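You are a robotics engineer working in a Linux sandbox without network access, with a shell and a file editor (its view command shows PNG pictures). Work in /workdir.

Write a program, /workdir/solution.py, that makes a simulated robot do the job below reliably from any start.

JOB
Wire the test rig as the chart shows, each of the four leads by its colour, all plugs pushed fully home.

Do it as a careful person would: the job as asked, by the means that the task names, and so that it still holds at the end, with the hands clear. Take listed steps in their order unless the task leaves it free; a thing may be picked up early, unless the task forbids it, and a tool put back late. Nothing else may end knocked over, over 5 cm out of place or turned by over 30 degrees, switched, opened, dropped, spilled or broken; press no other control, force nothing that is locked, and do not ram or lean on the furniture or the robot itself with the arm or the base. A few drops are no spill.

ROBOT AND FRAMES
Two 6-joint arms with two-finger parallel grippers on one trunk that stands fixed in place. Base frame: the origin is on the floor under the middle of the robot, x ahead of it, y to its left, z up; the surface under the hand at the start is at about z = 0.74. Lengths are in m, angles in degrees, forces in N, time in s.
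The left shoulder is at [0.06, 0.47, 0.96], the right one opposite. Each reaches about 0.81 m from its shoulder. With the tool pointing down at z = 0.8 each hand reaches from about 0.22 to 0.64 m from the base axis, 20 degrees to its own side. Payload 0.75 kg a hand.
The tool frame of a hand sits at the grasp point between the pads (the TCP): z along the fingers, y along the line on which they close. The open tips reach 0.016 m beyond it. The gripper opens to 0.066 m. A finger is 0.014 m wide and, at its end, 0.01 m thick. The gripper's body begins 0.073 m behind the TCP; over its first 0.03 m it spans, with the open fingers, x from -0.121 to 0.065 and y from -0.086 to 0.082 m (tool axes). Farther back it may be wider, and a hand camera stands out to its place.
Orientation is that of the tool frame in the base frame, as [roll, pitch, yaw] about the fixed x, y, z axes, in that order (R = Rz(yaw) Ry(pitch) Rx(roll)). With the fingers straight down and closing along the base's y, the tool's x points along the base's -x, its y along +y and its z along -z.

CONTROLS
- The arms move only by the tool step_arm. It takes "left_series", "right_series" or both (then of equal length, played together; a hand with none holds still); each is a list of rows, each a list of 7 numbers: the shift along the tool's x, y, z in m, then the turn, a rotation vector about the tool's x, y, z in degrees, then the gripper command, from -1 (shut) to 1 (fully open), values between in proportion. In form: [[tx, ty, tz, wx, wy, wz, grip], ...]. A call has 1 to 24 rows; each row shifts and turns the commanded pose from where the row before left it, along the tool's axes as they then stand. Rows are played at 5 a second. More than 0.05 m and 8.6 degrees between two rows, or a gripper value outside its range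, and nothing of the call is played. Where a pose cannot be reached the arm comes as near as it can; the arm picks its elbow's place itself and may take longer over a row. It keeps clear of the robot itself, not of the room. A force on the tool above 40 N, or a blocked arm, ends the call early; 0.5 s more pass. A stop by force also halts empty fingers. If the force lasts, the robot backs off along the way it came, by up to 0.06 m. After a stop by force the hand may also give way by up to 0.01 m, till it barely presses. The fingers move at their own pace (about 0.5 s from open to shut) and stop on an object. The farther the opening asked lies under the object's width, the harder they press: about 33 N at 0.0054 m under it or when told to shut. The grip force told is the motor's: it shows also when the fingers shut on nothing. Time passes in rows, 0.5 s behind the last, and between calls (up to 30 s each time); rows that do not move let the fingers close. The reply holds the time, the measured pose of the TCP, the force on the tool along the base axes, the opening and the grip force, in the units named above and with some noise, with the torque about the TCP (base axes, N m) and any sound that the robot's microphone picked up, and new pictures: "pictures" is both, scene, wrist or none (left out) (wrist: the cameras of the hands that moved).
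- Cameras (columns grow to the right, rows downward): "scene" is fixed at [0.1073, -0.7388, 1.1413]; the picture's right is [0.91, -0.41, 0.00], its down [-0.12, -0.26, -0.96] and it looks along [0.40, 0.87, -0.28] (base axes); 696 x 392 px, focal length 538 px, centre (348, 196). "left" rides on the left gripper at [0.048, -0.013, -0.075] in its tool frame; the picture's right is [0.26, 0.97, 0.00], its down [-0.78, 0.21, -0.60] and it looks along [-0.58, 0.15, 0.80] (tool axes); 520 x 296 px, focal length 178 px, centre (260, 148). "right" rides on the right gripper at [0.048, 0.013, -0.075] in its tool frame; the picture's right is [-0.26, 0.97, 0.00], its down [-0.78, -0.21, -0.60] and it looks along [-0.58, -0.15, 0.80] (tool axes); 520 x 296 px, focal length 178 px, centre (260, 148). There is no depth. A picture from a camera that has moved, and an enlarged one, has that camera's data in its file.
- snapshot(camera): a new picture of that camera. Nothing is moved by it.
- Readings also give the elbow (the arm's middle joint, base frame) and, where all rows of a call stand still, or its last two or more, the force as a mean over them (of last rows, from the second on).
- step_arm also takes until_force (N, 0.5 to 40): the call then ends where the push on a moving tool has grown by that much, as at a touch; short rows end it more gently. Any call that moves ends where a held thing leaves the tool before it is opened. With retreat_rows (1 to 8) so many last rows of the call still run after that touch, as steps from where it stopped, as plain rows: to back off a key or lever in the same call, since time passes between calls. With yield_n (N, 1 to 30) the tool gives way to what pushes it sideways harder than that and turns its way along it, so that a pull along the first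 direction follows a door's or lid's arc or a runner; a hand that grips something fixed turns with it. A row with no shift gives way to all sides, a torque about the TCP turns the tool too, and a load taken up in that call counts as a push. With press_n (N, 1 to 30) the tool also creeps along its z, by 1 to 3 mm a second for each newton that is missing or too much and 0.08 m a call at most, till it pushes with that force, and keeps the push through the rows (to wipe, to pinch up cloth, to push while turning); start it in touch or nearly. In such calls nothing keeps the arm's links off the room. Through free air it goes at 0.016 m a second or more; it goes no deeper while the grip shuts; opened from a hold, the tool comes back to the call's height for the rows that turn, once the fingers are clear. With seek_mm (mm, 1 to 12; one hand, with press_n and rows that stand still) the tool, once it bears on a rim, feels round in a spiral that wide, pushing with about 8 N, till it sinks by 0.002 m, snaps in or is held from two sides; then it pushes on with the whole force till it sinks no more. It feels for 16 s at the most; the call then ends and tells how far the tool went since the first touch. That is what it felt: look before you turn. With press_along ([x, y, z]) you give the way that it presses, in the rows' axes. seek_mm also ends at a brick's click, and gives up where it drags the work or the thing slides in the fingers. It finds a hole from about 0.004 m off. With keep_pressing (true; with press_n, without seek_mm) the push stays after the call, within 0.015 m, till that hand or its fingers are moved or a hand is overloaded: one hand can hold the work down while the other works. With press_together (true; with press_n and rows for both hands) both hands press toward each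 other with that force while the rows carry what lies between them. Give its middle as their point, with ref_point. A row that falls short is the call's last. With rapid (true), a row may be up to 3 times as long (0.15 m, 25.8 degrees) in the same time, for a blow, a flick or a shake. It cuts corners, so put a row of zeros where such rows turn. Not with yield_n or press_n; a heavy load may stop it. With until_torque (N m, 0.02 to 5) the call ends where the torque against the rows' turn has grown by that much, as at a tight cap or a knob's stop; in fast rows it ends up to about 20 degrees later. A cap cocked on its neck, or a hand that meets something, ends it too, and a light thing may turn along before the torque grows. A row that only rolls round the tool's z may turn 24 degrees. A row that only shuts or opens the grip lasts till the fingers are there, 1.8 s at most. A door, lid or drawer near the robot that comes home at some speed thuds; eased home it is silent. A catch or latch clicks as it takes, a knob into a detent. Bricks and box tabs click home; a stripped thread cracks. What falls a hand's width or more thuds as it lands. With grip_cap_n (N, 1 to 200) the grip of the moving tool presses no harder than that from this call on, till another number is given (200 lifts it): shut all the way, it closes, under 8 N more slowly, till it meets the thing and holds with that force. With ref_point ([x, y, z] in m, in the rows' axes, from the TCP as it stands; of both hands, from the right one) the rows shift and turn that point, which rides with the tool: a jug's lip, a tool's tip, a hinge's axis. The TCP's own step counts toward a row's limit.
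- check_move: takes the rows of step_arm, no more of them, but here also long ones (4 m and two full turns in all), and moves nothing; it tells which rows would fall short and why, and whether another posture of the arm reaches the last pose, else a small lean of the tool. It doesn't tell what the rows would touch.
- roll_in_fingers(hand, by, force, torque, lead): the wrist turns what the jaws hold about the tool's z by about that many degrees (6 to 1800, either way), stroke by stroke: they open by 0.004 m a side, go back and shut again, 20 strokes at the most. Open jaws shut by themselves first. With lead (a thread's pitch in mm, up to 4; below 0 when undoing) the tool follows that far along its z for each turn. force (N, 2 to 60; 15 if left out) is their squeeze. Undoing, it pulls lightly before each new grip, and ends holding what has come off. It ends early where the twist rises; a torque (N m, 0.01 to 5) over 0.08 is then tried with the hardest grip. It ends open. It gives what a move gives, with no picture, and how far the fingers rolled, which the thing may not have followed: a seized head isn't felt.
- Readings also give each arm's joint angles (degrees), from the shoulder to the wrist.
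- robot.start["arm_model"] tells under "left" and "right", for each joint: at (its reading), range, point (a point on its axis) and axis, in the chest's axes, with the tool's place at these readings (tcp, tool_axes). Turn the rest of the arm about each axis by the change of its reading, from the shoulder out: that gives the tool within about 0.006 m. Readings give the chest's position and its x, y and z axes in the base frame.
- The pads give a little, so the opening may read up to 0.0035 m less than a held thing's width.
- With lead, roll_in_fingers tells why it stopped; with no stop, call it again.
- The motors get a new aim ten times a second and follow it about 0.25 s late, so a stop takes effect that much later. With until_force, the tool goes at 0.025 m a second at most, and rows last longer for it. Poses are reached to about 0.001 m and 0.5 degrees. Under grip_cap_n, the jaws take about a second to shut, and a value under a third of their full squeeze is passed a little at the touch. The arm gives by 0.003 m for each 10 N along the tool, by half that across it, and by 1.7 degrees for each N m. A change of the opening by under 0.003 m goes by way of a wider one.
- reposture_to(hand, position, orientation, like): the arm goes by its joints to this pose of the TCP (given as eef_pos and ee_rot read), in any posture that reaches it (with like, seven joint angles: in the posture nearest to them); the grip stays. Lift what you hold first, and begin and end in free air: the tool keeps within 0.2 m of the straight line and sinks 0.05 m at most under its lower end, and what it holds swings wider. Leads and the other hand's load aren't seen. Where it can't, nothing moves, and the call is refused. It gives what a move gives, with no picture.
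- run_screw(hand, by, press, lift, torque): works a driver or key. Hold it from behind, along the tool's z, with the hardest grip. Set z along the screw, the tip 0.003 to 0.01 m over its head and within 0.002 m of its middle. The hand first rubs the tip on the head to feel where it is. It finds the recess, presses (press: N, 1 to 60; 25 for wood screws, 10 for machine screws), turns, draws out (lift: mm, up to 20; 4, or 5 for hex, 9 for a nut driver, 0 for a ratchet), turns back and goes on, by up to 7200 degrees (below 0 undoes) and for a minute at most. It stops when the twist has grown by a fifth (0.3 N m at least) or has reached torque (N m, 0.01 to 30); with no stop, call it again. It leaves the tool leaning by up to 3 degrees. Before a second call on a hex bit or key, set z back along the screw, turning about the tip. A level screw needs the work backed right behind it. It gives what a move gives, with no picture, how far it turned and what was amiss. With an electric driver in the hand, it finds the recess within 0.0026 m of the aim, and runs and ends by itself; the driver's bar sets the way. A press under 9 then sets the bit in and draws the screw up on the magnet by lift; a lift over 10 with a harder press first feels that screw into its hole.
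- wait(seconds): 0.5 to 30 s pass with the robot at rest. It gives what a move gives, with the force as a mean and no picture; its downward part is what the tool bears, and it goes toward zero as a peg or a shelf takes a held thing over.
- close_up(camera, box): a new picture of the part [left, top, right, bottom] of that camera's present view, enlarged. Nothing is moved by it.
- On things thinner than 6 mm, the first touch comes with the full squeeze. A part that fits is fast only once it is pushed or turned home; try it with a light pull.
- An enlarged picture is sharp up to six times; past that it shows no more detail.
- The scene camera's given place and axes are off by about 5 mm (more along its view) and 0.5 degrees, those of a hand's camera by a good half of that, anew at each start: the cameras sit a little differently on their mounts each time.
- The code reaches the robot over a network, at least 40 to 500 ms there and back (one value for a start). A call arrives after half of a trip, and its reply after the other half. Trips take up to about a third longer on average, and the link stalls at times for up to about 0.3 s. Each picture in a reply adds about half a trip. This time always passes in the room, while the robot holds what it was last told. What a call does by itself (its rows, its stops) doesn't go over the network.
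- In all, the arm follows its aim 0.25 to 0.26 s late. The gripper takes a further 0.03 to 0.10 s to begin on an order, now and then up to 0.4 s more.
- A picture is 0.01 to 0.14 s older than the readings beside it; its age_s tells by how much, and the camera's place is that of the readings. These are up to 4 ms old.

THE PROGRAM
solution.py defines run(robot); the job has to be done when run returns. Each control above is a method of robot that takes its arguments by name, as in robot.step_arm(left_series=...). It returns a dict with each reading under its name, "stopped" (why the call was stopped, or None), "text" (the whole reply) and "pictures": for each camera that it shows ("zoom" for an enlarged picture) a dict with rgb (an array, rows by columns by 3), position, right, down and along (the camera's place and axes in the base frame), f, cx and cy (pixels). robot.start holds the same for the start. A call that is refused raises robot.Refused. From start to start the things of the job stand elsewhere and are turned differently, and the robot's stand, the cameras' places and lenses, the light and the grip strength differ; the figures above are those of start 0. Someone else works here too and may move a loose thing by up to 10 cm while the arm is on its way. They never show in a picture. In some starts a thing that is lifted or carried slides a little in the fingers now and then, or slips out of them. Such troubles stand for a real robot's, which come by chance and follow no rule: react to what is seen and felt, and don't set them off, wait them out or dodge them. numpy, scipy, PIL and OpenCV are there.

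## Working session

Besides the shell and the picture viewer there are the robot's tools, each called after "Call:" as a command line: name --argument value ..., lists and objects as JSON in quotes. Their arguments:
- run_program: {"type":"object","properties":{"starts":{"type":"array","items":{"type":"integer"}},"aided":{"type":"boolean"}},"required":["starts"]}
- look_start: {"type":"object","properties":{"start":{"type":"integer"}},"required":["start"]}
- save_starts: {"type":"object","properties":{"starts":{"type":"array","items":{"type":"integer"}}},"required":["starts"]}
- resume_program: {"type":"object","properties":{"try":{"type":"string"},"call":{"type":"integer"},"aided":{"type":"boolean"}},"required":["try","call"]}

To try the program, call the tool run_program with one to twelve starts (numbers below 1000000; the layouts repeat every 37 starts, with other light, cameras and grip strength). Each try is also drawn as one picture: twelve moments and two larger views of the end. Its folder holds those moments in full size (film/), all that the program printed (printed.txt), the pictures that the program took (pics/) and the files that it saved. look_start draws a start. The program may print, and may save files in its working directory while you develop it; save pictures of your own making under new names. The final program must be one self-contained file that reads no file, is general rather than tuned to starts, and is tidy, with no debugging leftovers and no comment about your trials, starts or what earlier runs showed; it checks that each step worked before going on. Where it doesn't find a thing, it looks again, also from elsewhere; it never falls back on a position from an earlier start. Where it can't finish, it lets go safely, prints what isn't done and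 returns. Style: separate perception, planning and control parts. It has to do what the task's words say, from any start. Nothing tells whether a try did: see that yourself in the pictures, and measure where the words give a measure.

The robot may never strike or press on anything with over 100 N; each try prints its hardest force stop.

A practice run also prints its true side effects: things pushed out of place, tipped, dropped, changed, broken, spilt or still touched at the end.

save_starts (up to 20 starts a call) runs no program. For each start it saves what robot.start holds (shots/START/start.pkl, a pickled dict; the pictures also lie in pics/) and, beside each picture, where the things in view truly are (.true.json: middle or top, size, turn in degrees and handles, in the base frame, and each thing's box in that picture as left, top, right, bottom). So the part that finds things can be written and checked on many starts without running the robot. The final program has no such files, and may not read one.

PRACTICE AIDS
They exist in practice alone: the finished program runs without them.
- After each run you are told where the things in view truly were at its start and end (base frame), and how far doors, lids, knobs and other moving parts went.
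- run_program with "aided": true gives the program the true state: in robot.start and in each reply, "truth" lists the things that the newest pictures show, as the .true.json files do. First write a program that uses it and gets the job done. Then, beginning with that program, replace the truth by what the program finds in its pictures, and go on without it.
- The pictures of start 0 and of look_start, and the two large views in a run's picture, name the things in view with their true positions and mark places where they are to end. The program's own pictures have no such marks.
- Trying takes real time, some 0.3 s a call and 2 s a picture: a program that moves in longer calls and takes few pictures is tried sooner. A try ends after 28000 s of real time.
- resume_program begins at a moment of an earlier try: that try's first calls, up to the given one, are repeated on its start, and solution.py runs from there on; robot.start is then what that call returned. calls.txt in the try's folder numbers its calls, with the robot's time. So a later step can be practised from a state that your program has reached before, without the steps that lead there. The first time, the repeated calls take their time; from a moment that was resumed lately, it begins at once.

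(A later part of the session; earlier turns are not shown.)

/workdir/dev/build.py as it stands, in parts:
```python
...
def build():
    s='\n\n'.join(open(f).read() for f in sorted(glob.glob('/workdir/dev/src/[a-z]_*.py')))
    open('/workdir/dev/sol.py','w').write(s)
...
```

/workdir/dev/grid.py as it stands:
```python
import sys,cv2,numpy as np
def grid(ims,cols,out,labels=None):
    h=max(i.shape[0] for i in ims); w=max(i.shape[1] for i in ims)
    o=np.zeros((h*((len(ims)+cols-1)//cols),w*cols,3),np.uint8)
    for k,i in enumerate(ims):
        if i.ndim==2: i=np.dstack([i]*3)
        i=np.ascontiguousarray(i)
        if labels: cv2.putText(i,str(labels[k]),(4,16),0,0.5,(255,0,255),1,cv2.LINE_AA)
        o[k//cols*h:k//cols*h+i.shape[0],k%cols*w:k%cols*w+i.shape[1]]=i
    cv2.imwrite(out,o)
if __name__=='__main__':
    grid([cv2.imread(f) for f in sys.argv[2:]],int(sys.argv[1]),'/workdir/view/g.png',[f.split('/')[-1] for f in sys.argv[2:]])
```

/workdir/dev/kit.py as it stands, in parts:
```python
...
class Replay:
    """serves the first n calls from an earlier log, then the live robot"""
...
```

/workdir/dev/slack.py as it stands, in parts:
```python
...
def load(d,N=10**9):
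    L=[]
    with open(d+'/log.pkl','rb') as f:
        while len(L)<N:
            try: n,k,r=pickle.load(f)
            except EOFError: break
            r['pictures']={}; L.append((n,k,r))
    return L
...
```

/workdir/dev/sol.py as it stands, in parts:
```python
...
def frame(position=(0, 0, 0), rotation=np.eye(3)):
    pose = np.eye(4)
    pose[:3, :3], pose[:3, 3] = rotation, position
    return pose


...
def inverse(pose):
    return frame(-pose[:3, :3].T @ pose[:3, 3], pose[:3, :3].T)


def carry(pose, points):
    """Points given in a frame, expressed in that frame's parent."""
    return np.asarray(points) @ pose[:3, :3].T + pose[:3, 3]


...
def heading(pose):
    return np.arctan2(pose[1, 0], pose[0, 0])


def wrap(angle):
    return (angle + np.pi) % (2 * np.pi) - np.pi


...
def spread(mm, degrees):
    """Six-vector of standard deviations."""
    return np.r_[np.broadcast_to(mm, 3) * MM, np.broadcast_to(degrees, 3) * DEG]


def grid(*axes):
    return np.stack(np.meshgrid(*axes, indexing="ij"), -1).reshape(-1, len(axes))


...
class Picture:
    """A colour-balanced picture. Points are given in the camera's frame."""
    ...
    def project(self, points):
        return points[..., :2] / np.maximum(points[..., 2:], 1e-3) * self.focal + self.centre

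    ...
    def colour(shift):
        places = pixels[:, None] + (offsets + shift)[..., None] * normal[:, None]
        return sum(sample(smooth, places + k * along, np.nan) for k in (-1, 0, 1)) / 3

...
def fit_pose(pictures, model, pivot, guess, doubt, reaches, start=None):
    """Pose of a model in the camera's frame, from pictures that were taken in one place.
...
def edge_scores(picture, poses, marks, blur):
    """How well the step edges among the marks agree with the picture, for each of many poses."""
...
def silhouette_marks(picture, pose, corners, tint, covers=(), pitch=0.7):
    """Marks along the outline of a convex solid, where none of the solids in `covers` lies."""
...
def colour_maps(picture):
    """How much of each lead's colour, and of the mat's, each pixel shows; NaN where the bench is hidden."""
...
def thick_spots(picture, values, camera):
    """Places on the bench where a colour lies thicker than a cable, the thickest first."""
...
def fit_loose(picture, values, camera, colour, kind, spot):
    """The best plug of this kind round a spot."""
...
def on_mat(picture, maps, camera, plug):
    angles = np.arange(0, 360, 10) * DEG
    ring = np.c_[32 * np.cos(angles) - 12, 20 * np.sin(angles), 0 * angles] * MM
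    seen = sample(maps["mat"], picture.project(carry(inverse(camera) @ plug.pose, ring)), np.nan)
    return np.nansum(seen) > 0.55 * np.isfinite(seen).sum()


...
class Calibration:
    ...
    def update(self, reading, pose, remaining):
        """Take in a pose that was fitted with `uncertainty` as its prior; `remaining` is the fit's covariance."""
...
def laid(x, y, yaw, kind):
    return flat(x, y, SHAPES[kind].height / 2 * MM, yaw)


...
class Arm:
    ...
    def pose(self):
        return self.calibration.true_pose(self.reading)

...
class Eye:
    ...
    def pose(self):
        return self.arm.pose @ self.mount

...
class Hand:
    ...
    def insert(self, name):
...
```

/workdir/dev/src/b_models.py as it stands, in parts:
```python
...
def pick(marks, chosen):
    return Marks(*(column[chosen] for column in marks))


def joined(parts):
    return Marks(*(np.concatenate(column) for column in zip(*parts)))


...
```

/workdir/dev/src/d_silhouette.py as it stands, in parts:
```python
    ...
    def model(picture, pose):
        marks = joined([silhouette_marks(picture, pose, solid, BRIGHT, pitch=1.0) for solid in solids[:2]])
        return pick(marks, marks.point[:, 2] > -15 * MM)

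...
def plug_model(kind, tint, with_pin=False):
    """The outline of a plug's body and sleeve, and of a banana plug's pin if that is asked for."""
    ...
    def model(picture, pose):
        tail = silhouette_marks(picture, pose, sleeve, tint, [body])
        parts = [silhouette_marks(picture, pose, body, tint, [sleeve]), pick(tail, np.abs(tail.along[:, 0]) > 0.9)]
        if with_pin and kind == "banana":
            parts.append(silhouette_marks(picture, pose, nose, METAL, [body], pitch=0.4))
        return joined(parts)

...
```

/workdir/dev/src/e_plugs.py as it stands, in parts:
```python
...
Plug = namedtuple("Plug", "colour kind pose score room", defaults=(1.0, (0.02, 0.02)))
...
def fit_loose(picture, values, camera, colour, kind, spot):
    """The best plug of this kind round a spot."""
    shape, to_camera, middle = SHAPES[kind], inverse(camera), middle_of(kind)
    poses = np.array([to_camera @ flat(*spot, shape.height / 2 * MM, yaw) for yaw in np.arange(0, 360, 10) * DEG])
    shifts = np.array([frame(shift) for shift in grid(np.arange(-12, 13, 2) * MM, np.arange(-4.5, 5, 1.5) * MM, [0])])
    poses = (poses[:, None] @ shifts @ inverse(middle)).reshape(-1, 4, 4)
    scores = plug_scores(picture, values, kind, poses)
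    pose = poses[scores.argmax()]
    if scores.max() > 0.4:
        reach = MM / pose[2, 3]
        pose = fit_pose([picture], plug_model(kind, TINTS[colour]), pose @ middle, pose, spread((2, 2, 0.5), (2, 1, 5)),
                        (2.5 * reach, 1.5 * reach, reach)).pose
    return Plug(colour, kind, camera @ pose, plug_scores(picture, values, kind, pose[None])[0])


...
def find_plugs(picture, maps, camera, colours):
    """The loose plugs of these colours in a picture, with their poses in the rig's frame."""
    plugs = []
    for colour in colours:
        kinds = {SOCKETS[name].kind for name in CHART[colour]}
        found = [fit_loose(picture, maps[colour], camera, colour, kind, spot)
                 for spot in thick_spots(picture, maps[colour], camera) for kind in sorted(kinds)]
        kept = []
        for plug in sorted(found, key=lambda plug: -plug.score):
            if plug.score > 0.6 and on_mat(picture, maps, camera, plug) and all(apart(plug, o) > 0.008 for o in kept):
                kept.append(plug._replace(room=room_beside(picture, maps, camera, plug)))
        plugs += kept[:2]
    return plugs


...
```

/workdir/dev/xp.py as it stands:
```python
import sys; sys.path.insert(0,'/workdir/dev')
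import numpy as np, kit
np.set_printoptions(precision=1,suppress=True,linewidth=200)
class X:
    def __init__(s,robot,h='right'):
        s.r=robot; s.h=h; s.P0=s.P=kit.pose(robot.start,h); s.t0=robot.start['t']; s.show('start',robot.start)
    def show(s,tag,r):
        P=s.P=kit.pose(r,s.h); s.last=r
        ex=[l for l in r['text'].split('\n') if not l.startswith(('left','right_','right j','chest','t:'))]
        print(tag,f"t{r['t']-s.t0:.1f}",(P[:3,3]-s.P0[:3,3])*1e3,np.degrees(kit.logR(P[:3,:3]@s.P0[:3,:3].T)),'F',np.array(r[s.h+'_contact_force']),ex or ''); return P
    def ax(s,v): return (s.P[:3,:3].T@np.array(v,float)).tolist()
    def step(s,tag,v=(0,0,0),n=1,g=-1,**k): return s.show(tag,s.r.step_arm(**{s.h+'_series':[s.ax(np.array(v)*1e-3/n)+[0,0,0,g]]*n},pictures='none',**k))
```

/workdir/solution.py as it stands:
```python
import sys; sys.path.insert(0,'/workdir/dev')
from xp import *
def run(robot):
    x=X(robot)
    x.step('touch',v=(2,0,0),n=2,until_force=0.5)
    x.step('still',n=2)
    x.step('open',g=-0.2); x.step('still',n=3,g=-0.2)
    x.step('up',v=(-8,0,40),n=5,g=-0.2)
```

View /workdir/view/g.png

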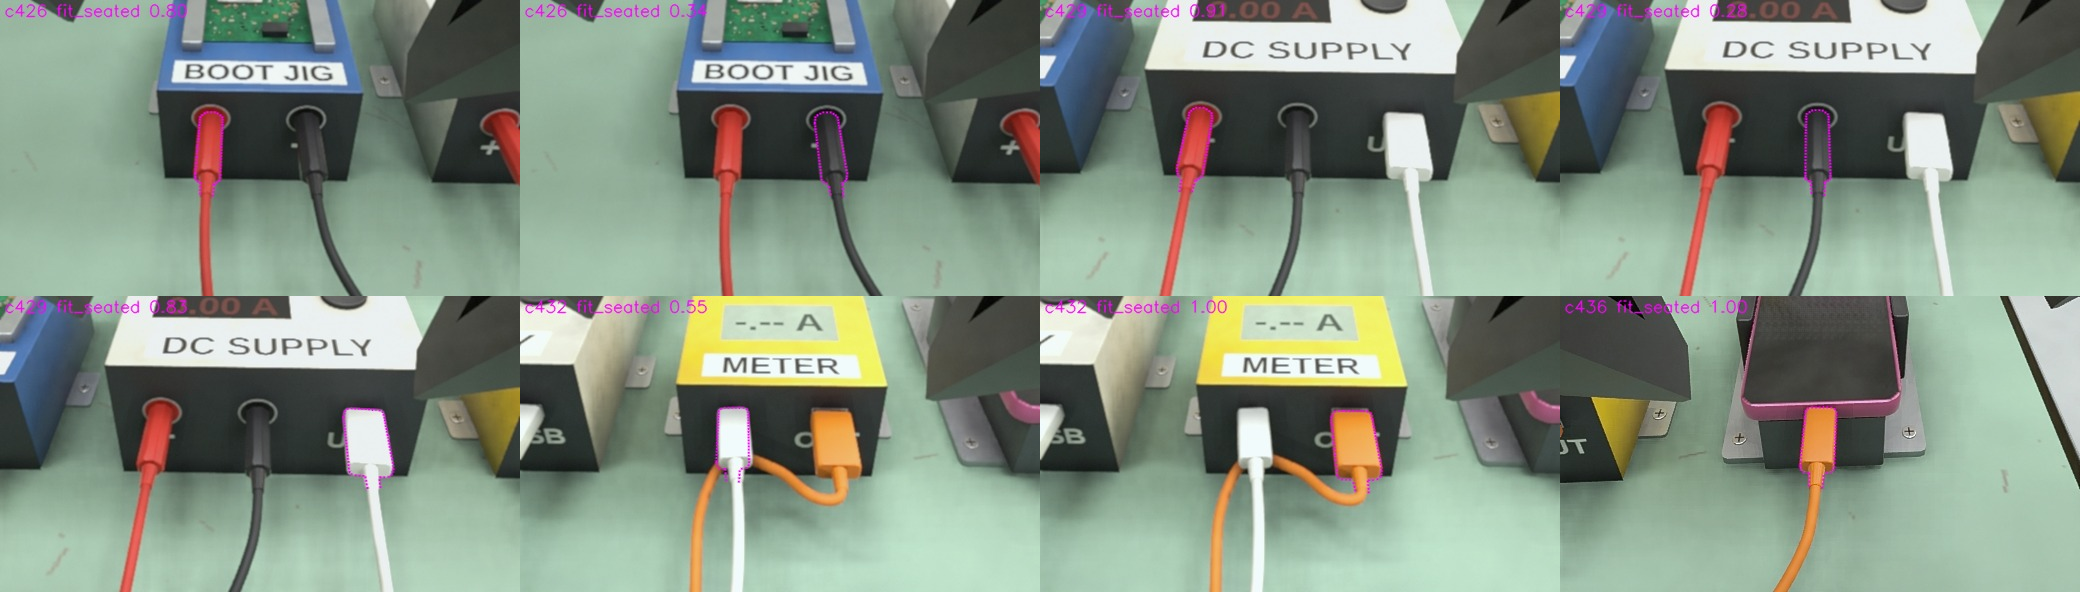

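```bash
cd /workdir; ls shots | tr '\n' ' '; ls shots/0 shots/0/pics; python - <<'E'
import json
d=json.load(open('/workdir/shots/0/pics/000_scene.true.json'))
print(json.dumps(d)[:2500])
E
ls dev
```

```text
0 1 10 11 12 13 14 15 16 17 18 19 2 20 21 22 23 24 25 26 27 28 29 3 30 31 32 33 34 35 36 4 5 6 7 8 9 shots/0:
pics
start.pkl

shots/0/pics:
000_left.json
000_left.png
000_left.true.json
000_right.json
000_right.png
000_right.true.json
000_scene.json
000_scene.png
000_scene.true.json
{"time_s": 0.0, "things": [{"name": "red test lead", "centre": [0.322, 0.224, 0.743], "corners": [[0.258, 0.219, 0.742], [0.274, 0.173, 0.742], [0.413, 0.236, 0.745], [0.382, 0.293, 0.745]], "top_z": 0.745, "box": [205, 237, 282, 270]}, {"name": "red banana plug", "centre": [0.403, 0.304, 0.745], "size": [0.01, 0.01, 0.051], "yaw": -62.0, "tilt": 90, "foot_top_z": [0.74, 0.75], "box": [259, 230, 277, 238]}, {"name": "red banana plug", "centre": [0.433, 0.247, 0.745], "size": [0.01, 0.01, 0.051], "yaw": -62.0, "tilt": 90, "foot_top_z": [0.74, 0.75], "box": [282, 236, 299, 245]}, {"name": "black test lead", "centre": [0.28, 0.035, 0.743], "corners": [[0.213, 0.018, 0.742], [0.237, -0.019, 0.742], [0.371, 0.054, 0.745], [0.335, 0.108, 0.745]], "top_z": 0.745, "box": [200, 275, 292, 323]}, {"name": "black banana plug", "centre": [0.355, 0.121, 0.745], "size": [0.01, 0.01, 0.051], "yaw": -58.0, "tilt": 90, "foot_top_z": [0.74, 0.75], "box": [261, 265, 281, 277]}, {"name": "black banana plug", "centre": [0.391, 0.067, 0.745], "size": [0.01, 0.01, 0.051], "yaw": -57.0, "tilt": 90, "foot_top_z": [0.74, 0.75], "box": [291, 273, 310, 285]}, {"name": "white test lead", "centre": [0.229, 0.05, 0.775], "corners": [[0.183, 0.025, 0.81], [0.306, 0.004, 0.745], [0.306, 0.074, 0.744], [0.187, 0.09, 0.799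]], "top_z": 0.818, "box": [171, 262, 262, 305]}, {"name": "white wide plug", "centre": [0.325, 0.071, 0.744], "size": [0.016, 0.008, 0.043], "yaw": -98.0, "tilt": 90, "foot_top_z": [0.74, 0.748], "box": [250, 280, 277, 290]}, {"name": "white narrow plug", "centre": [0.323, 0.0, 0.744], "size": [0.012, 0.007, 0.038], "yaw": -101.0, "tilt": 87, "foot_top_z": [0.74, 0.749], "box": [262, 299, 287, 307]}, {"name": "orange test lead", "centre": [0.269, -0.094, 0.742], "corners": [[0.202, -0.113, 0.742], [0.351, -0.13, 0.743], [0.362, -0.074, 0.744], [0.205, -0.066, 0.743]], "top_z": 0.744, "box": [201, 319, 322, 363]}, {"name": "orange wide plug", "centre": [0.381, -0.074, 0.744], "size": [0.016, 0.008, 0.043], "yaw": -91.0, "tilt": 90, "foot_top_z": [0.74, 0.748], "box": [313, 311, 341, 323]}, {"name": "orange narrow plug", "centre": [0.369, -0.13, 0.743], "size": [0.012, 0.007, 0.038], "yaw": -90.0, "tilt": 90, "foot_top_z": [0.74, 0.747], "box": [321, 332, 348, 343]}, {"name": "black contact bar", "centre": [0.385, 0.44, 0.751], "size": [0.005, 0.041, 0.016], "yaw": -90.0, "tilt": 0, "foot_top_z": [0.743, 0.759], "box": [234, 210, 252, 219]}, {"name": "yellow torch module", "
__pycache__
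ba0.pkl
ba0.py
ba1.pkl
ba1.py
ba2.pkl
ba2.py
ba3.pkl
ba3.py
build.py
exp.py
fing.py
fing2.py
fing3.py
grid.py
kit.py
mk.py
mont.py
ov.py
plot.py
replay.py
rigs.pkl
show.py
slack.py
sol.py
src
src_014
stats.py
stiff.py
t1.py
t2.py
t3.py
t4.py
t5.py
t6.py
t7.py
tracer.py
viz.py
xp.py
```

```bash
cd /workdir; cat > dev/lay.py <<'E'
import sys,json,pickle,glob; sys.path.insert(0,'/workdir/dev')
import numpy as np, sol as S
rigs=pickle.load(open('/workdir/dev/rigs.pkl','rb'))
def layout(s):
    rig=rigs[s]; things={}
    for f in glob.glob(f'/workdir/shots/{s}/pics/*.true.json'):
        for t in json.load(open(f))['things']:
            if t['name'].endswith('plug'): things[(t['name'],tuple(t['centre']))]=t
    out=[]
    for t in things.values():
        c,k,_=t['name'].split(); yaw=S.wrap(2*np.radians(t['yaw']+90))/2; sh=S.SHAPES[k]
        mid=S.carry(S.inverse(rig),t['centre']); off=(sh.length+S.SLEEVE-sh.nose)/2*1e-3
        out.append(S.Plug(c,k,S.laid(mid[0]+off*np.cos(yaw),mid[1]+off*np.sin(yaw),yaw,k)))
    return rig,sorted(out,key=lambda p:-p.pose[1,3])
if __name__=='__main__':
    for s in range(37):
        rig,P=layout(s)
        print(s,f'{rig[0,3]:.2f},{rig[1,3]:.2f}',' '.join(f"{p.colour[0]}{p.kind[0] if p.kind!='banana' else ''}({g[0]*1e3:.0f},{g[1]*1e3:.0f},{S.heading(p.pose)*57.3:.0f})" for p in P for g in [S.carry(p.pose,(-.016,0,0))]))
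E
python dev/lay.py
```

```text
0 0.45,0.07 r(-50,233,28) r(-20,176,28) b(-99,50,32) b(-63,-4,33) ww(-128,4,-8) wn(-130,-67,-11) ow(-73,-142,-1) on(-85,-198,0)
1 0.51,0.00 r(-145,134,29) r(-114,78,29) b(-88,12,11) b(-77,-51,11) ww(-132,-103,-17) wn(-144,-156,-14) ow(-118,-231,34) on(-83,-284,34)
2 0.51,0.11 r(-132,62,13) b(-117,37,16) r(-110,-1,7) b(-109,-19,-31) ww(-98,-102,-21) wn(-123,-160,-24) ow(-168,-225,37) on(-129,-276,37)
3 0.52,0.17 r(-34,231,-23) r(-59,172,-23) b(-110,54,-22) b(-134,-6,-22) ww(-97,-86,-14) wn(-113,-148,-14) ow(-94,-229,-9) on(-105,-292,-9)
4 0.51,0.10 r(-82,152,-12) r(-96,89,-12) b(-106,-55,0) ww(-88,-88,5) b(-105,-119,0) wn(-82,-152,5) ow(-118,-231,-1) on(-118,-295,-1)
5 0.45,0.21 r(-68,129,23) r(-42,70,23) b(-94,13,-24) b(-118,-48,-24) ww(-45,-116,16) wn(-28,-177,16) ow(-93,-226,17) on(-74,-286,17)
6 0.50,0.12 r(-57,153,-15) r(-75,92,-15) b(-119,13,5) b(-114,-51,5) ww(-37,-107,-38) wn(-77,-157,-38) ow(-54,-230,-28) on(-83,-286,-28)
7 0.50,0.16 r(-28,245,-24) r(-54,188,-24) b(-43,112,-9) b(-53,49,-9) ww(-37,-120,12) ow(-143,-128,-23) wn(-24,-182,12) on(-168,-187,-23)
8 0.46,0.06 r(-48,223,-16) r(-64,161,-16) b(-94,64,4) b(-89,-0,4) ww(-96,-103,4) wn(-92,-167,4) ow(-61,-214,-8) on(-69,-278,-8)
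9 0.51,0.11 r(-76,213,30) r(-43,157,30) b(-121,9,26) b(-90,-44,24) ww(-111,-163,-25) wn(-137,-173,-4) ow(-31,-285,-21) on(-53,-345,-21)
10 0.51,0.16 r(-44,129,-36) r(-81,77,-36) b(-115,20,-1) b(-116,-44,-1) ww(-114,-124,-10) wn(-125,-187,-10) ow(-44,-293,1) on(-44,-357,1)
11 0.51,0.12 r(-112,148,-4) r(-117,84,-4) b(-79,19,8) b(-70,-45,8) ww(-49,-105,-18) ow(-183,-127,-6) wn(-68,-166,-18) on(-189,-190,-6)
12 0.51,0.10 r(-59,160,-26) r(-88,102,-26) b(-101,19,-39) b(-142,-32,-39) ww(-53,-98,-22) ow(-165,-129,3) wn(-76,-158,-22) on(-161,-193,3)
13 0.46,0.05 r(-102,153,-9) r(-112,90,-9) b(-141,14,26) b(-113,-44,26) ww(-133,-94,10) wn(-122,-157,10) ow(-26,-268,-17) on(-45,-329,-17)
14 0.51,0.16 r(-36,204,-22) r(-61,144,-22) b(-90,62,-18) b(-110,1,-18) ww(-108,-92,0) wn(-107,-156,0) ow(-43,-184,-31) on(-75,-238,-31)
15 0.50,0.01 r(-30,222,-32) r(-64,168,-32) b(-77,23,-13) b(-91,-40,-13) ww(-142,-94,17) wn(-120,-154,16) ow(-121,-215,-25) on(-170,-262,-20)
16 0.49,0.11 r(-48,209,33) r(-13,154,33) b(-51,3,-29) b(-83,-52,-29) ww(-44,-104,-16) wn(-62,-166,-16) ow(-124,-204,-22) on(-147,-263,-22)
17 0.51,0.10 b(-83,99,17) r(-161,69,-1) b(-64,38,17) r(-163,5,-1) ww(-89,-96,24) wn(-63,-154,24) ow(-57,-260,17) on(-37,-321,17)
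18 0.50,0.06 r(-135,165,-9) b(-33,112,-33) r(-144,102,-9) b(-68,58,-33) ww(-107,-114,8) wn(-98,-178,8) ow(-127,-242,-3) on(-131,-305,-3)
19 0.55,0.20 r(-32,233,-7) r(-40,169,-7) b(-60,38,6) b(-53,-25,6) ww(-58,-113,21) wn(-35,-174,21) ow(-132,-187,7) on(-125,-250,6)
20 0.50,0.01 r(-38,167,-22) r(-62,107,-22) b(-82,54,28) b(-51,-2,28) ww(-112,-61,28) wn(-83,-117,27) ow(-31,-196,-8) on(-39,-260,-8)
21 0.56,0.21 r(-55,222,4) r(-50,158,4) b(-110,58,-9) b(-120,-6,-9) ww(-58,-70,-19) wn(-80,-130,-19) ow(-48,-181,26) on(-20,-238,26)
22 0.52,0.17 r(-59,159,-28) r(-89,103,-28) b(-140,26,0) b(-141,-38,0) ww(-143,-128,6) wn(-137,-192,6) ow(-196,-217,19) on(-176,-277,19)
23 0.50,0.22 r(-134,115,17) r(-116,54,17) b(-129,7,13) b(-114,-55,13) ww(-116,-118,-7) wn(-124,-182,-7) ow(-29,-195,-1) on(-31,-259,-1)
24 0.50,0.12 r(-85,60,4) b(-86,32,4) r(-82,-3,4) b(-82,-32,3) ww(-91,-102,-7) wn(-99,-166,-7) ow(-52,-241,20) on(-30,-302,20)
25 0.51,0.11 b(-36,140,-21) r(-135,123,-22) b(-63,80,-21) r(-157,61,-19) ww(-82,-60,-11) wn(-94,-124,-11) ow(-86,-209,-3) on(-89,-272,-3)
26 0.46,0.01 r(-135,163,3) b(-45,121,-26) r(-132,99,3) b(-73,63,-26) ww(-122,-63,-2) wn(-125,-124,-4) ow(-43,-134,-27) on(-77,-190,-22)
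27 0.54,0.17 r(-81,155,-20) b(-21,107,-18) r(-105,96,-20) b(-41,46,-18) ww(-84,-13,-30) wn(-116,-68,-30) ow(-70,-231,8) on(-62,-295,8)
28 0.50,0.11 r(-84,205,10) r(-73,142,10) b(-65,7,-3) b(-68,-57,-3) ww(-114,-122,20) wn(-94,-181,17) ow(-111,-229,-5) on(-121,-292,-7)
29 0.55,0.16 r(-57,218,-30) r(-89,162,-30) b(-96,39,1) b(-95,-25,1) ww(-91,-59,-1) wn(-93,-124,-1) ow(-74,-195,22) on(-49,-255,22)
30 0.51,0.20 r(-116,149,-11) r(-129,86,-11) b(-54,85,-24) b(-82,26,-24) ww(-184,10,4) wn(-180,-53,4) ow(-86,-244,17) on(-68,-305,17)
31 0.46,0.01 r(-32,190,-32) r(-65,136,-32) b(-123,21,39) b(-83,-28,39) ww(-79,-81,28) wn(-49,-137,28) ow(-146,-211,6) on(-139,-275,6)
32 0.56,0.20 r(-147,164,14) r(-131,101,14) b(-102,13,12) b(-79,-42,8) ww(-135,-111,13) wn(-97,-155,14) ow(-91,-239,30) on(-58,-295,30)
33 0.51,0.10 r(-69,242,24) r(-43,184,24) b(-97,46,-14) b(-112,-16,-14) ww(-67,-89,1) wn(-65,-153,1) ow(-141,-225,37) on(-103,-276,37)
34 0.51,0.12 r(-80,179,16) r(-60,119,14) b(-107,76,-19) b(-124,5,-28) ww(-114,-133,23) wn(-89,-192,23) ow(-142,-246,-19) on(-159,-309,-21)
35 0.50,0.11 r(-124,143,-37) b(-55,105,3) r(-162,92,-37) b(-52,41,3) ww(-146,-17,8) wn(-137,-81,8) ow(-99,-247,-1) on(-100,-311,-1)
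36 0.50,0.11 r(-155,56,-13) b(-62,-0,-18) r(-170,-6,-14) b(-81,-62,-18) ww(-87,-130,-10) ow(-203,-200,20) wn(-99,-193,-10) on(-179,-250,25)
```

```bash
cd /workdir; cp -r dev/src dev/src_018; mkdir -p dev/sets; cat > dev/dump.py <<'E'
"""dump.py RUN : replay a run with its own solution and keep what the detectors were given"""
import sys,pickle,types,glob; sys.path.insert(0,'/workdir/dev')
import kit, numpy as np, cv2
run=sys.argv[1]; src=open(glob.glob(f'/workdir/runs/{run}')[0]+'/solution.py').read().split('import sys as _sys')[0]
S=types.ModuleType('S'); exec(src,S.__dict__)
R=kit.Replay(None,run,10**6); R.N=len(R.log)-1; out=[]
def pack(p): return dict(rgb=p.rgb.astype(np.float16),hidden=p.hidden.astype(np.uint8),focal=p.focal,centre=p.centre,size=p.size)
def hook(n):
    f=getattr(S,n)
    def g(p,*a):
        r=f(p,*a); args=[x for x in a if not isinstance(x,dict)]
        out.append((n,R.i,pack(p),args,[tuple(q) for q in r] if n=='find_plugs' else tuple(r) if n=='fit_held' else r)); return r
    setattr(S,n,g)
for n in('find_plugs','fit_held','fit_seated'): hook(n)
try: S.run(R)
except SystemExit: pass
pickle.dump(out,open(f'/workdir/dev/sets/{run}.pkl','wb')); print(len(out))
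E
(python dev/dump.py 018_start0 | tail -1) & (python dev/dump.py 018_start2 | tail -1); wait; ls -la dev/sets; df -h /workdir | tail -1
```

```text
133
187
total 336920
drwxr-xr-x 2 agent agent      4096 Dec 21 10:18 .
drwxr-xr-x 7 agent agent      4096 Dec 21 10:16 ..
-rw-r--r-- 1 agent agent 201602697 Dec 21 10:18 018_start0.pkl
-rw-r--r-- 1 agent agent 143389548 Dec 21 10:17 018_start2.pkl
/dev/vda        252G  2.9G   79G   4% /
```

```bash
cd /workdir; cat > dev/sets.py <<'E'
import sys,pickle; sys.path.insert(0,'/workdir/dev')
import numpy as np, cv2, build; build.build(); import sol as S
from grid import grid
np.set_printoptions(precision=1,suppress=True,linewidth=200)
def load(run,kind):
    for n,c,d,a,r in pickle.load(open(f'/workdir/dev/sets/{run}.pkl','rb')):
        if n!=kind: continue
        p=S.Picture.__new__(S.Picture); p.__dict__.update(d); p.rgb=p.rgb.astype(np.float32); p.hidden=p.hidden.astype(np.float32)
        yield c,p,a,r
def draw(p,items,tag):
    a=(255*(p.rgb.clip(0,255)/255)**.8).astype(np.uint8)[:,:,::-1].copy()
    for pose,pts,col in items:
        for u in p.project(S.carry(pose,pts)):
            if np.abs(u).max()<5000: cv2.circle(a,tuple(np.round((u-.5)*8).astype(int).tolist()),4,col,-1,cv2.LINE_AA,3)
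    a=np.ascontiguousarray(a[::-1,::-1]); cv2.putText(a,tag,(4,16),0,.55,(255,0,255),1,cv2.LINE_AA); return cv2.resize(a,(520,296))
def outl(p,g,q): return (g@q.pose,S.joined([S.silhouette_marks(p,g@q.pose,s,S.ANY,pitch=2) for s in S.PLUG_SOLIDS[q.kind][:2]]).point,(255,0,0))
def fp(q): M=q.pose; return f'{q.colour[0]}{q.kind[0]}({M[0,3]*1e3:.1f},{M[1,3]*1e3:.1f},{S.heading(M)*57.3:.0f})s{q.score:.2f}'
E
cat > dev/t8.py <<'E'
from sets import *
for c,p,(C,cols),r in load('018_start0','find_plugs'):
    if c not in (245,336,359,251): continue
    maps=S.colour_maps(p); col=cols[0]
    for spot in S.thick_spots(p,maps[col],C):
        q=S.fit_loose(p,maps[col],C,col,'banana',spot); print(c,spot*1e3,fp(q),S.on_mat(p,maps,C,q))
E
cd dev; python t8.py
```

```text
245 [-47.5 248.5] rb(-41.4,253.0,32)s0.92 True
245 [-14.5 191.5] rb(-12.5,192.4,28)s1.00 False
245 [-64.  239.5] rb(-42.9,249.4,28)s0.91 True
245 [-31.  182.5] rb(-12.4,192.4,28)s1.00 False
251 [-70.  -5.] bb(-65.4,-9.1,-34)s0.76 True
251 [-85.    5.5] bb(-66.2,-8.6,-34)s0.75 True
336 [-44.5 248.5] rb(-39.6,249.1,27)s0.97 True
336 [-14.5 191.5] rb(-12.6,192.5,28)s1.00 False
336 [-61.  239.5] rb(-38.9,252.6,31)s0.99 True
336 [-31.  182.5] rb(-12.5,192.5,28)s1.00 False
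359 [-46. 247.] rb(-41.7,247.9,27)s0.97 True
359 [-14.5 191.5] rb(-12.5,192.5,28)s1.00 False
359 [-62.5 238. ] rb(-41.7,247.9,27)s0.97 True
359 [-31.  182.5] rb(-12.6,192.5,28)s1.00 False
```

```bash
cd /workdir/dev; python - <<'E'
import re
p='src/d_silhouette.py'; s=open(p).read()
s=s.replace('''        parts = [silhouette_marks(picture, pose, body, tint, [sleeve]), pick(tail, np.abs(tail.along[:, 0]) > 0.9)]
''','''        covers = [sleeve, nose] if tint == TINTS["white"] and not with_pin else [sleeve]
        parts = [silhouette_marks(picture, pose, body, tint, covers), pick(tail, np.abs(tail.along[:, 0]) > 0.9)]
''')
open(p,'w').write(s)
p='src/e_plugs.py'; s=open(p).read()
s=s.replace('''        reach = MM / pose[2, 3]
        pose = fit_pose([picture], plug_model(kind, TINTS[colour]), pose @ middle, pose, spread((2, 2, 0.5), (2, 1, 5)),
''','''        reach, model = MM / pose[2, 3], plug_model(kind, TINTS[colour])
        poses = np.array([pose @ frame(shift) for shift in grid(np.arange(-9, 4.1, 0.75) * MM, [-MM, 0, MM], [0])])
        pose = poses[edge_scores(picture, poses, model(picture, pose), max(1, 0.6 * reach * picture.focal)).argmax()]
        pose = fit_pose([picture], model, pose @ middle, pose, spread((2, 2, 0.5), (2, 1, 5)),
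''')
s=s.replace("plug.score > 0.6 and on_mat(picture, maps, camera, plug) and all(","plug.score > 0.6 and (plug.score > 0.9 or on_mat(picture, maps, camera, plug)) and all(")
open(p,'w').write(s)
E
cat > t9.py <<'E'
from sets import *
ims=[]
for run in sys.argv[1:]:
  for c,p,(C,cols),r in load(run,'find_plugs'):
    if c>440: break
    new=S.find_plugs(p,S.colour_maps(p),C,cols); old=[S.Plug(*q) for q in r]
    diff=len(new)!=len(old) or any(min(np.linalg.norm((a.pose-b.pose)[:3,3]) for b in old)>0.0015 for a in new)
    if diff:
        print(run,c,'old',*[fp(a) for a in old if not new or min(np.linalg.norm((a.pose-b.pose)[:3,3]) for b in new)>0.0015],'| new',*[fp(a) for a in new if not old or min(np.linalg.norm((a.pose-b.pose)[:3,3]) for b in old)>0.0015])
        ims.append(draw(p,[outl(p,S.inverse(C),q) for q in new],f'c{c}'))
grid(ims[:20],4,'/workdir/view/g.png')
E
python t9.py 018_start2 018_start0
```

```text
018_start2 4 old bb(-85.0,-30.3,-29)s0.93 | new bb(-86.8,-29.3,-29)s0.91
018_start2 7 old rb(-86.8,4.2,7)s0.90 wn(-99.8,-168.1,-24)s1.00 | new rb(-89.3,3.9,7)s0.90 wn(-102.2,-167.1,-24)s1.00
018_start2 11 old ow(-149.2,-212.5,38)s0.78 | new ow(-151.0,-214.0,37)s0.75
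018_start2 54 old bb(-115.5,-8.7,150)s0.82 | new
018_start2 83 old rb(-86.2,2.1,7)s0.89 | new rb(-88.9,1.9,7)s0.88
018_start2 121 old bb(-179.5,-379.7,172)s0.66 bb(-84.2,-25.8,-21)s0.62 | new bb(-176.6,-379.3,172)s0.70
018_start2 124 old wn(-100.7,-165.9,-24)s0.95 | new wn(-103.6,-164.7,-25)s0.94
018_start2 161 old bb(-92.6,46.6,19)s0.66 wn(-71.8,-162.5,-0)s1.00 | new wn(-73.9,-162.4,-0)s1.00
018_start2 165 old ww(-66.3,-102.8,-2)s0.97 | new ww(-72.5,-102.7,-3)s0.92
018_start2 191 old wn(-68.3,-168.3,-17)s0.96 | new wn(-72.2,-167.1,-18)s0.82
018_start2 230 old bb(-124.6,-2.4,-122)s0.70 ww(-72.3,-81.3,-4)s0.97 wn(-72.2,-170.0,-20)s0.96 | new bb(-122.6,2.8,-122)s0.69 wn(-71.5,-168.3,-17)s0.97 ww(-76.6,-79.3,-1)s0.97
018_start2 270 old wn(-70.1,-169.8,-35)s0.98 ww(-95.9,-0.5,0)s0.66 | new wn(-68.3,-171.1,-35)s1.00 wn(-103.5,-0.6,0)s0.66
018_start2 308 old rb(-77.8,-15.1,-42)s0.91 bb(-114.4,-2.3,-131)s0.68 | new rb(-79.7,-13.5,-42)s0.87 rb(-17.3,193.9,13)s0.61
018_start2 311 old bb(-59.2,15.8,-178)s0.63 | new
018_start2 381 old wn(-67.7,-174.9,-40)s0.86 | new wn(-70.2,-172.7,-39)s0.84
018_start0 4 old rb(-43.4,249.1,29)s1.00 wn(88.3,378.0,-81)s0.60 | new rb(-45.4,248.0,28)s0.98
018_start0 49 old ww(-115.5,10.0,-9)s0.90 | new wn(-114.8,11.4,-8)s0.90
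018_start0 83 old wn(-113.9,-62.1,-12)s1.00 | new wn(-116.1,-62.0,-13)s1.00
018_start0 116 old rb(-41.9,251.4,30)s1.00 rb(-11.8,194.0,29)s0.99 | new rb(-44.0,250.0,29)s0.98 rb(-14.9,192.2,29)s0.95
018_start0 154 old rb(-11.8,193.7,29)s1.00 | new rb(-13.8,192.5,29)s0.98
018_start0 183 old rb(-11.6,194.3,29)s1.00 | new rb(-14.0,193.0,29)s0.97
018_start0 242 old rb(-11.4,194.2,29)s1.00 | new rb(-13.9,192.7,29)s0.97
018_start0 245 old rb(-41.4,252.9,32)s0.92 | new rb(-12.5,192.4,28)s1.00 rb(-43.0,249.3,28)s0.91
018_start0 248 old rb(-41.2,249.2,28)s1.00 | new rb(-43.0,248.3,28)s1.00
018_start0 285 old rb(-11.9,194.0,29)s1.00 | new rb(-13.4,193.0,29)s0.98
018_start0 288 old rb(-40.8,250.5,28)s0.89 | new rb(-42.9,249.4,28)s0.86
018_start0 294 old rb(-41.3,249.4,28)s1.00 | new rb(-43.0,248.5,28)s1.00
018_start0 297 old rb(-8.7,194.1,28)s0.69 | new rb(-12.4,192.2,28)s0.64
018_start0 314 old rb(-41.0,247.5,26)s1.00 | new rb(-42.7,247.8,28)s0.99
018_start0 333 old rb(-9.9,192.3,27)s0.88 | new rb(-13.0,192.2,29)s0.88
018_start0 336 old rb(-38.9,252.6,31)s0.99 | new rb(-12.6,192.5,28)s1.00 rb(-41.7,248.2,27)s0.91
018_start0 339 old rb(-40.4,248.1,27)s1.00 | new rb(-42.1,247.3,27)s0.99
018_start0 342 old rb(-8.4,194.2,29)s0.82 | new rb(-12.2,192.0,28)s0.79
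018_start0 359 old | new rb(-12.6,192.5,28)s1.00
018_start0 362 old rb(-40.7,247.7,27)s1.00 rb(-11.3,192.1,27)s0.97 | new rb(-13.3,192.1,29)s0.99 rb(-42.4,247.0,27)s0.99
018_start0 399 old | new rb(-88.2,160.7,-178)s0.65
018_start0 421 old rb(-9.7,189.2,28)s0.90 rb(-83.5,155.5,-173)s0.69 | new rb(-11.2,188.8,29)s0.88 rb(-80.6,155.8,-173)s0.73
018_start0 424 old rb(-7.2,192.9,30)s0.86 | new rb(-11.3,190.5,30)s0.84
018_start0 430 old rb(-9.5,189.5,29)s0.90 | new rb(-12.3,188.7,30)s0.85 rb(-79.8,157.0,-174)s0.70
```

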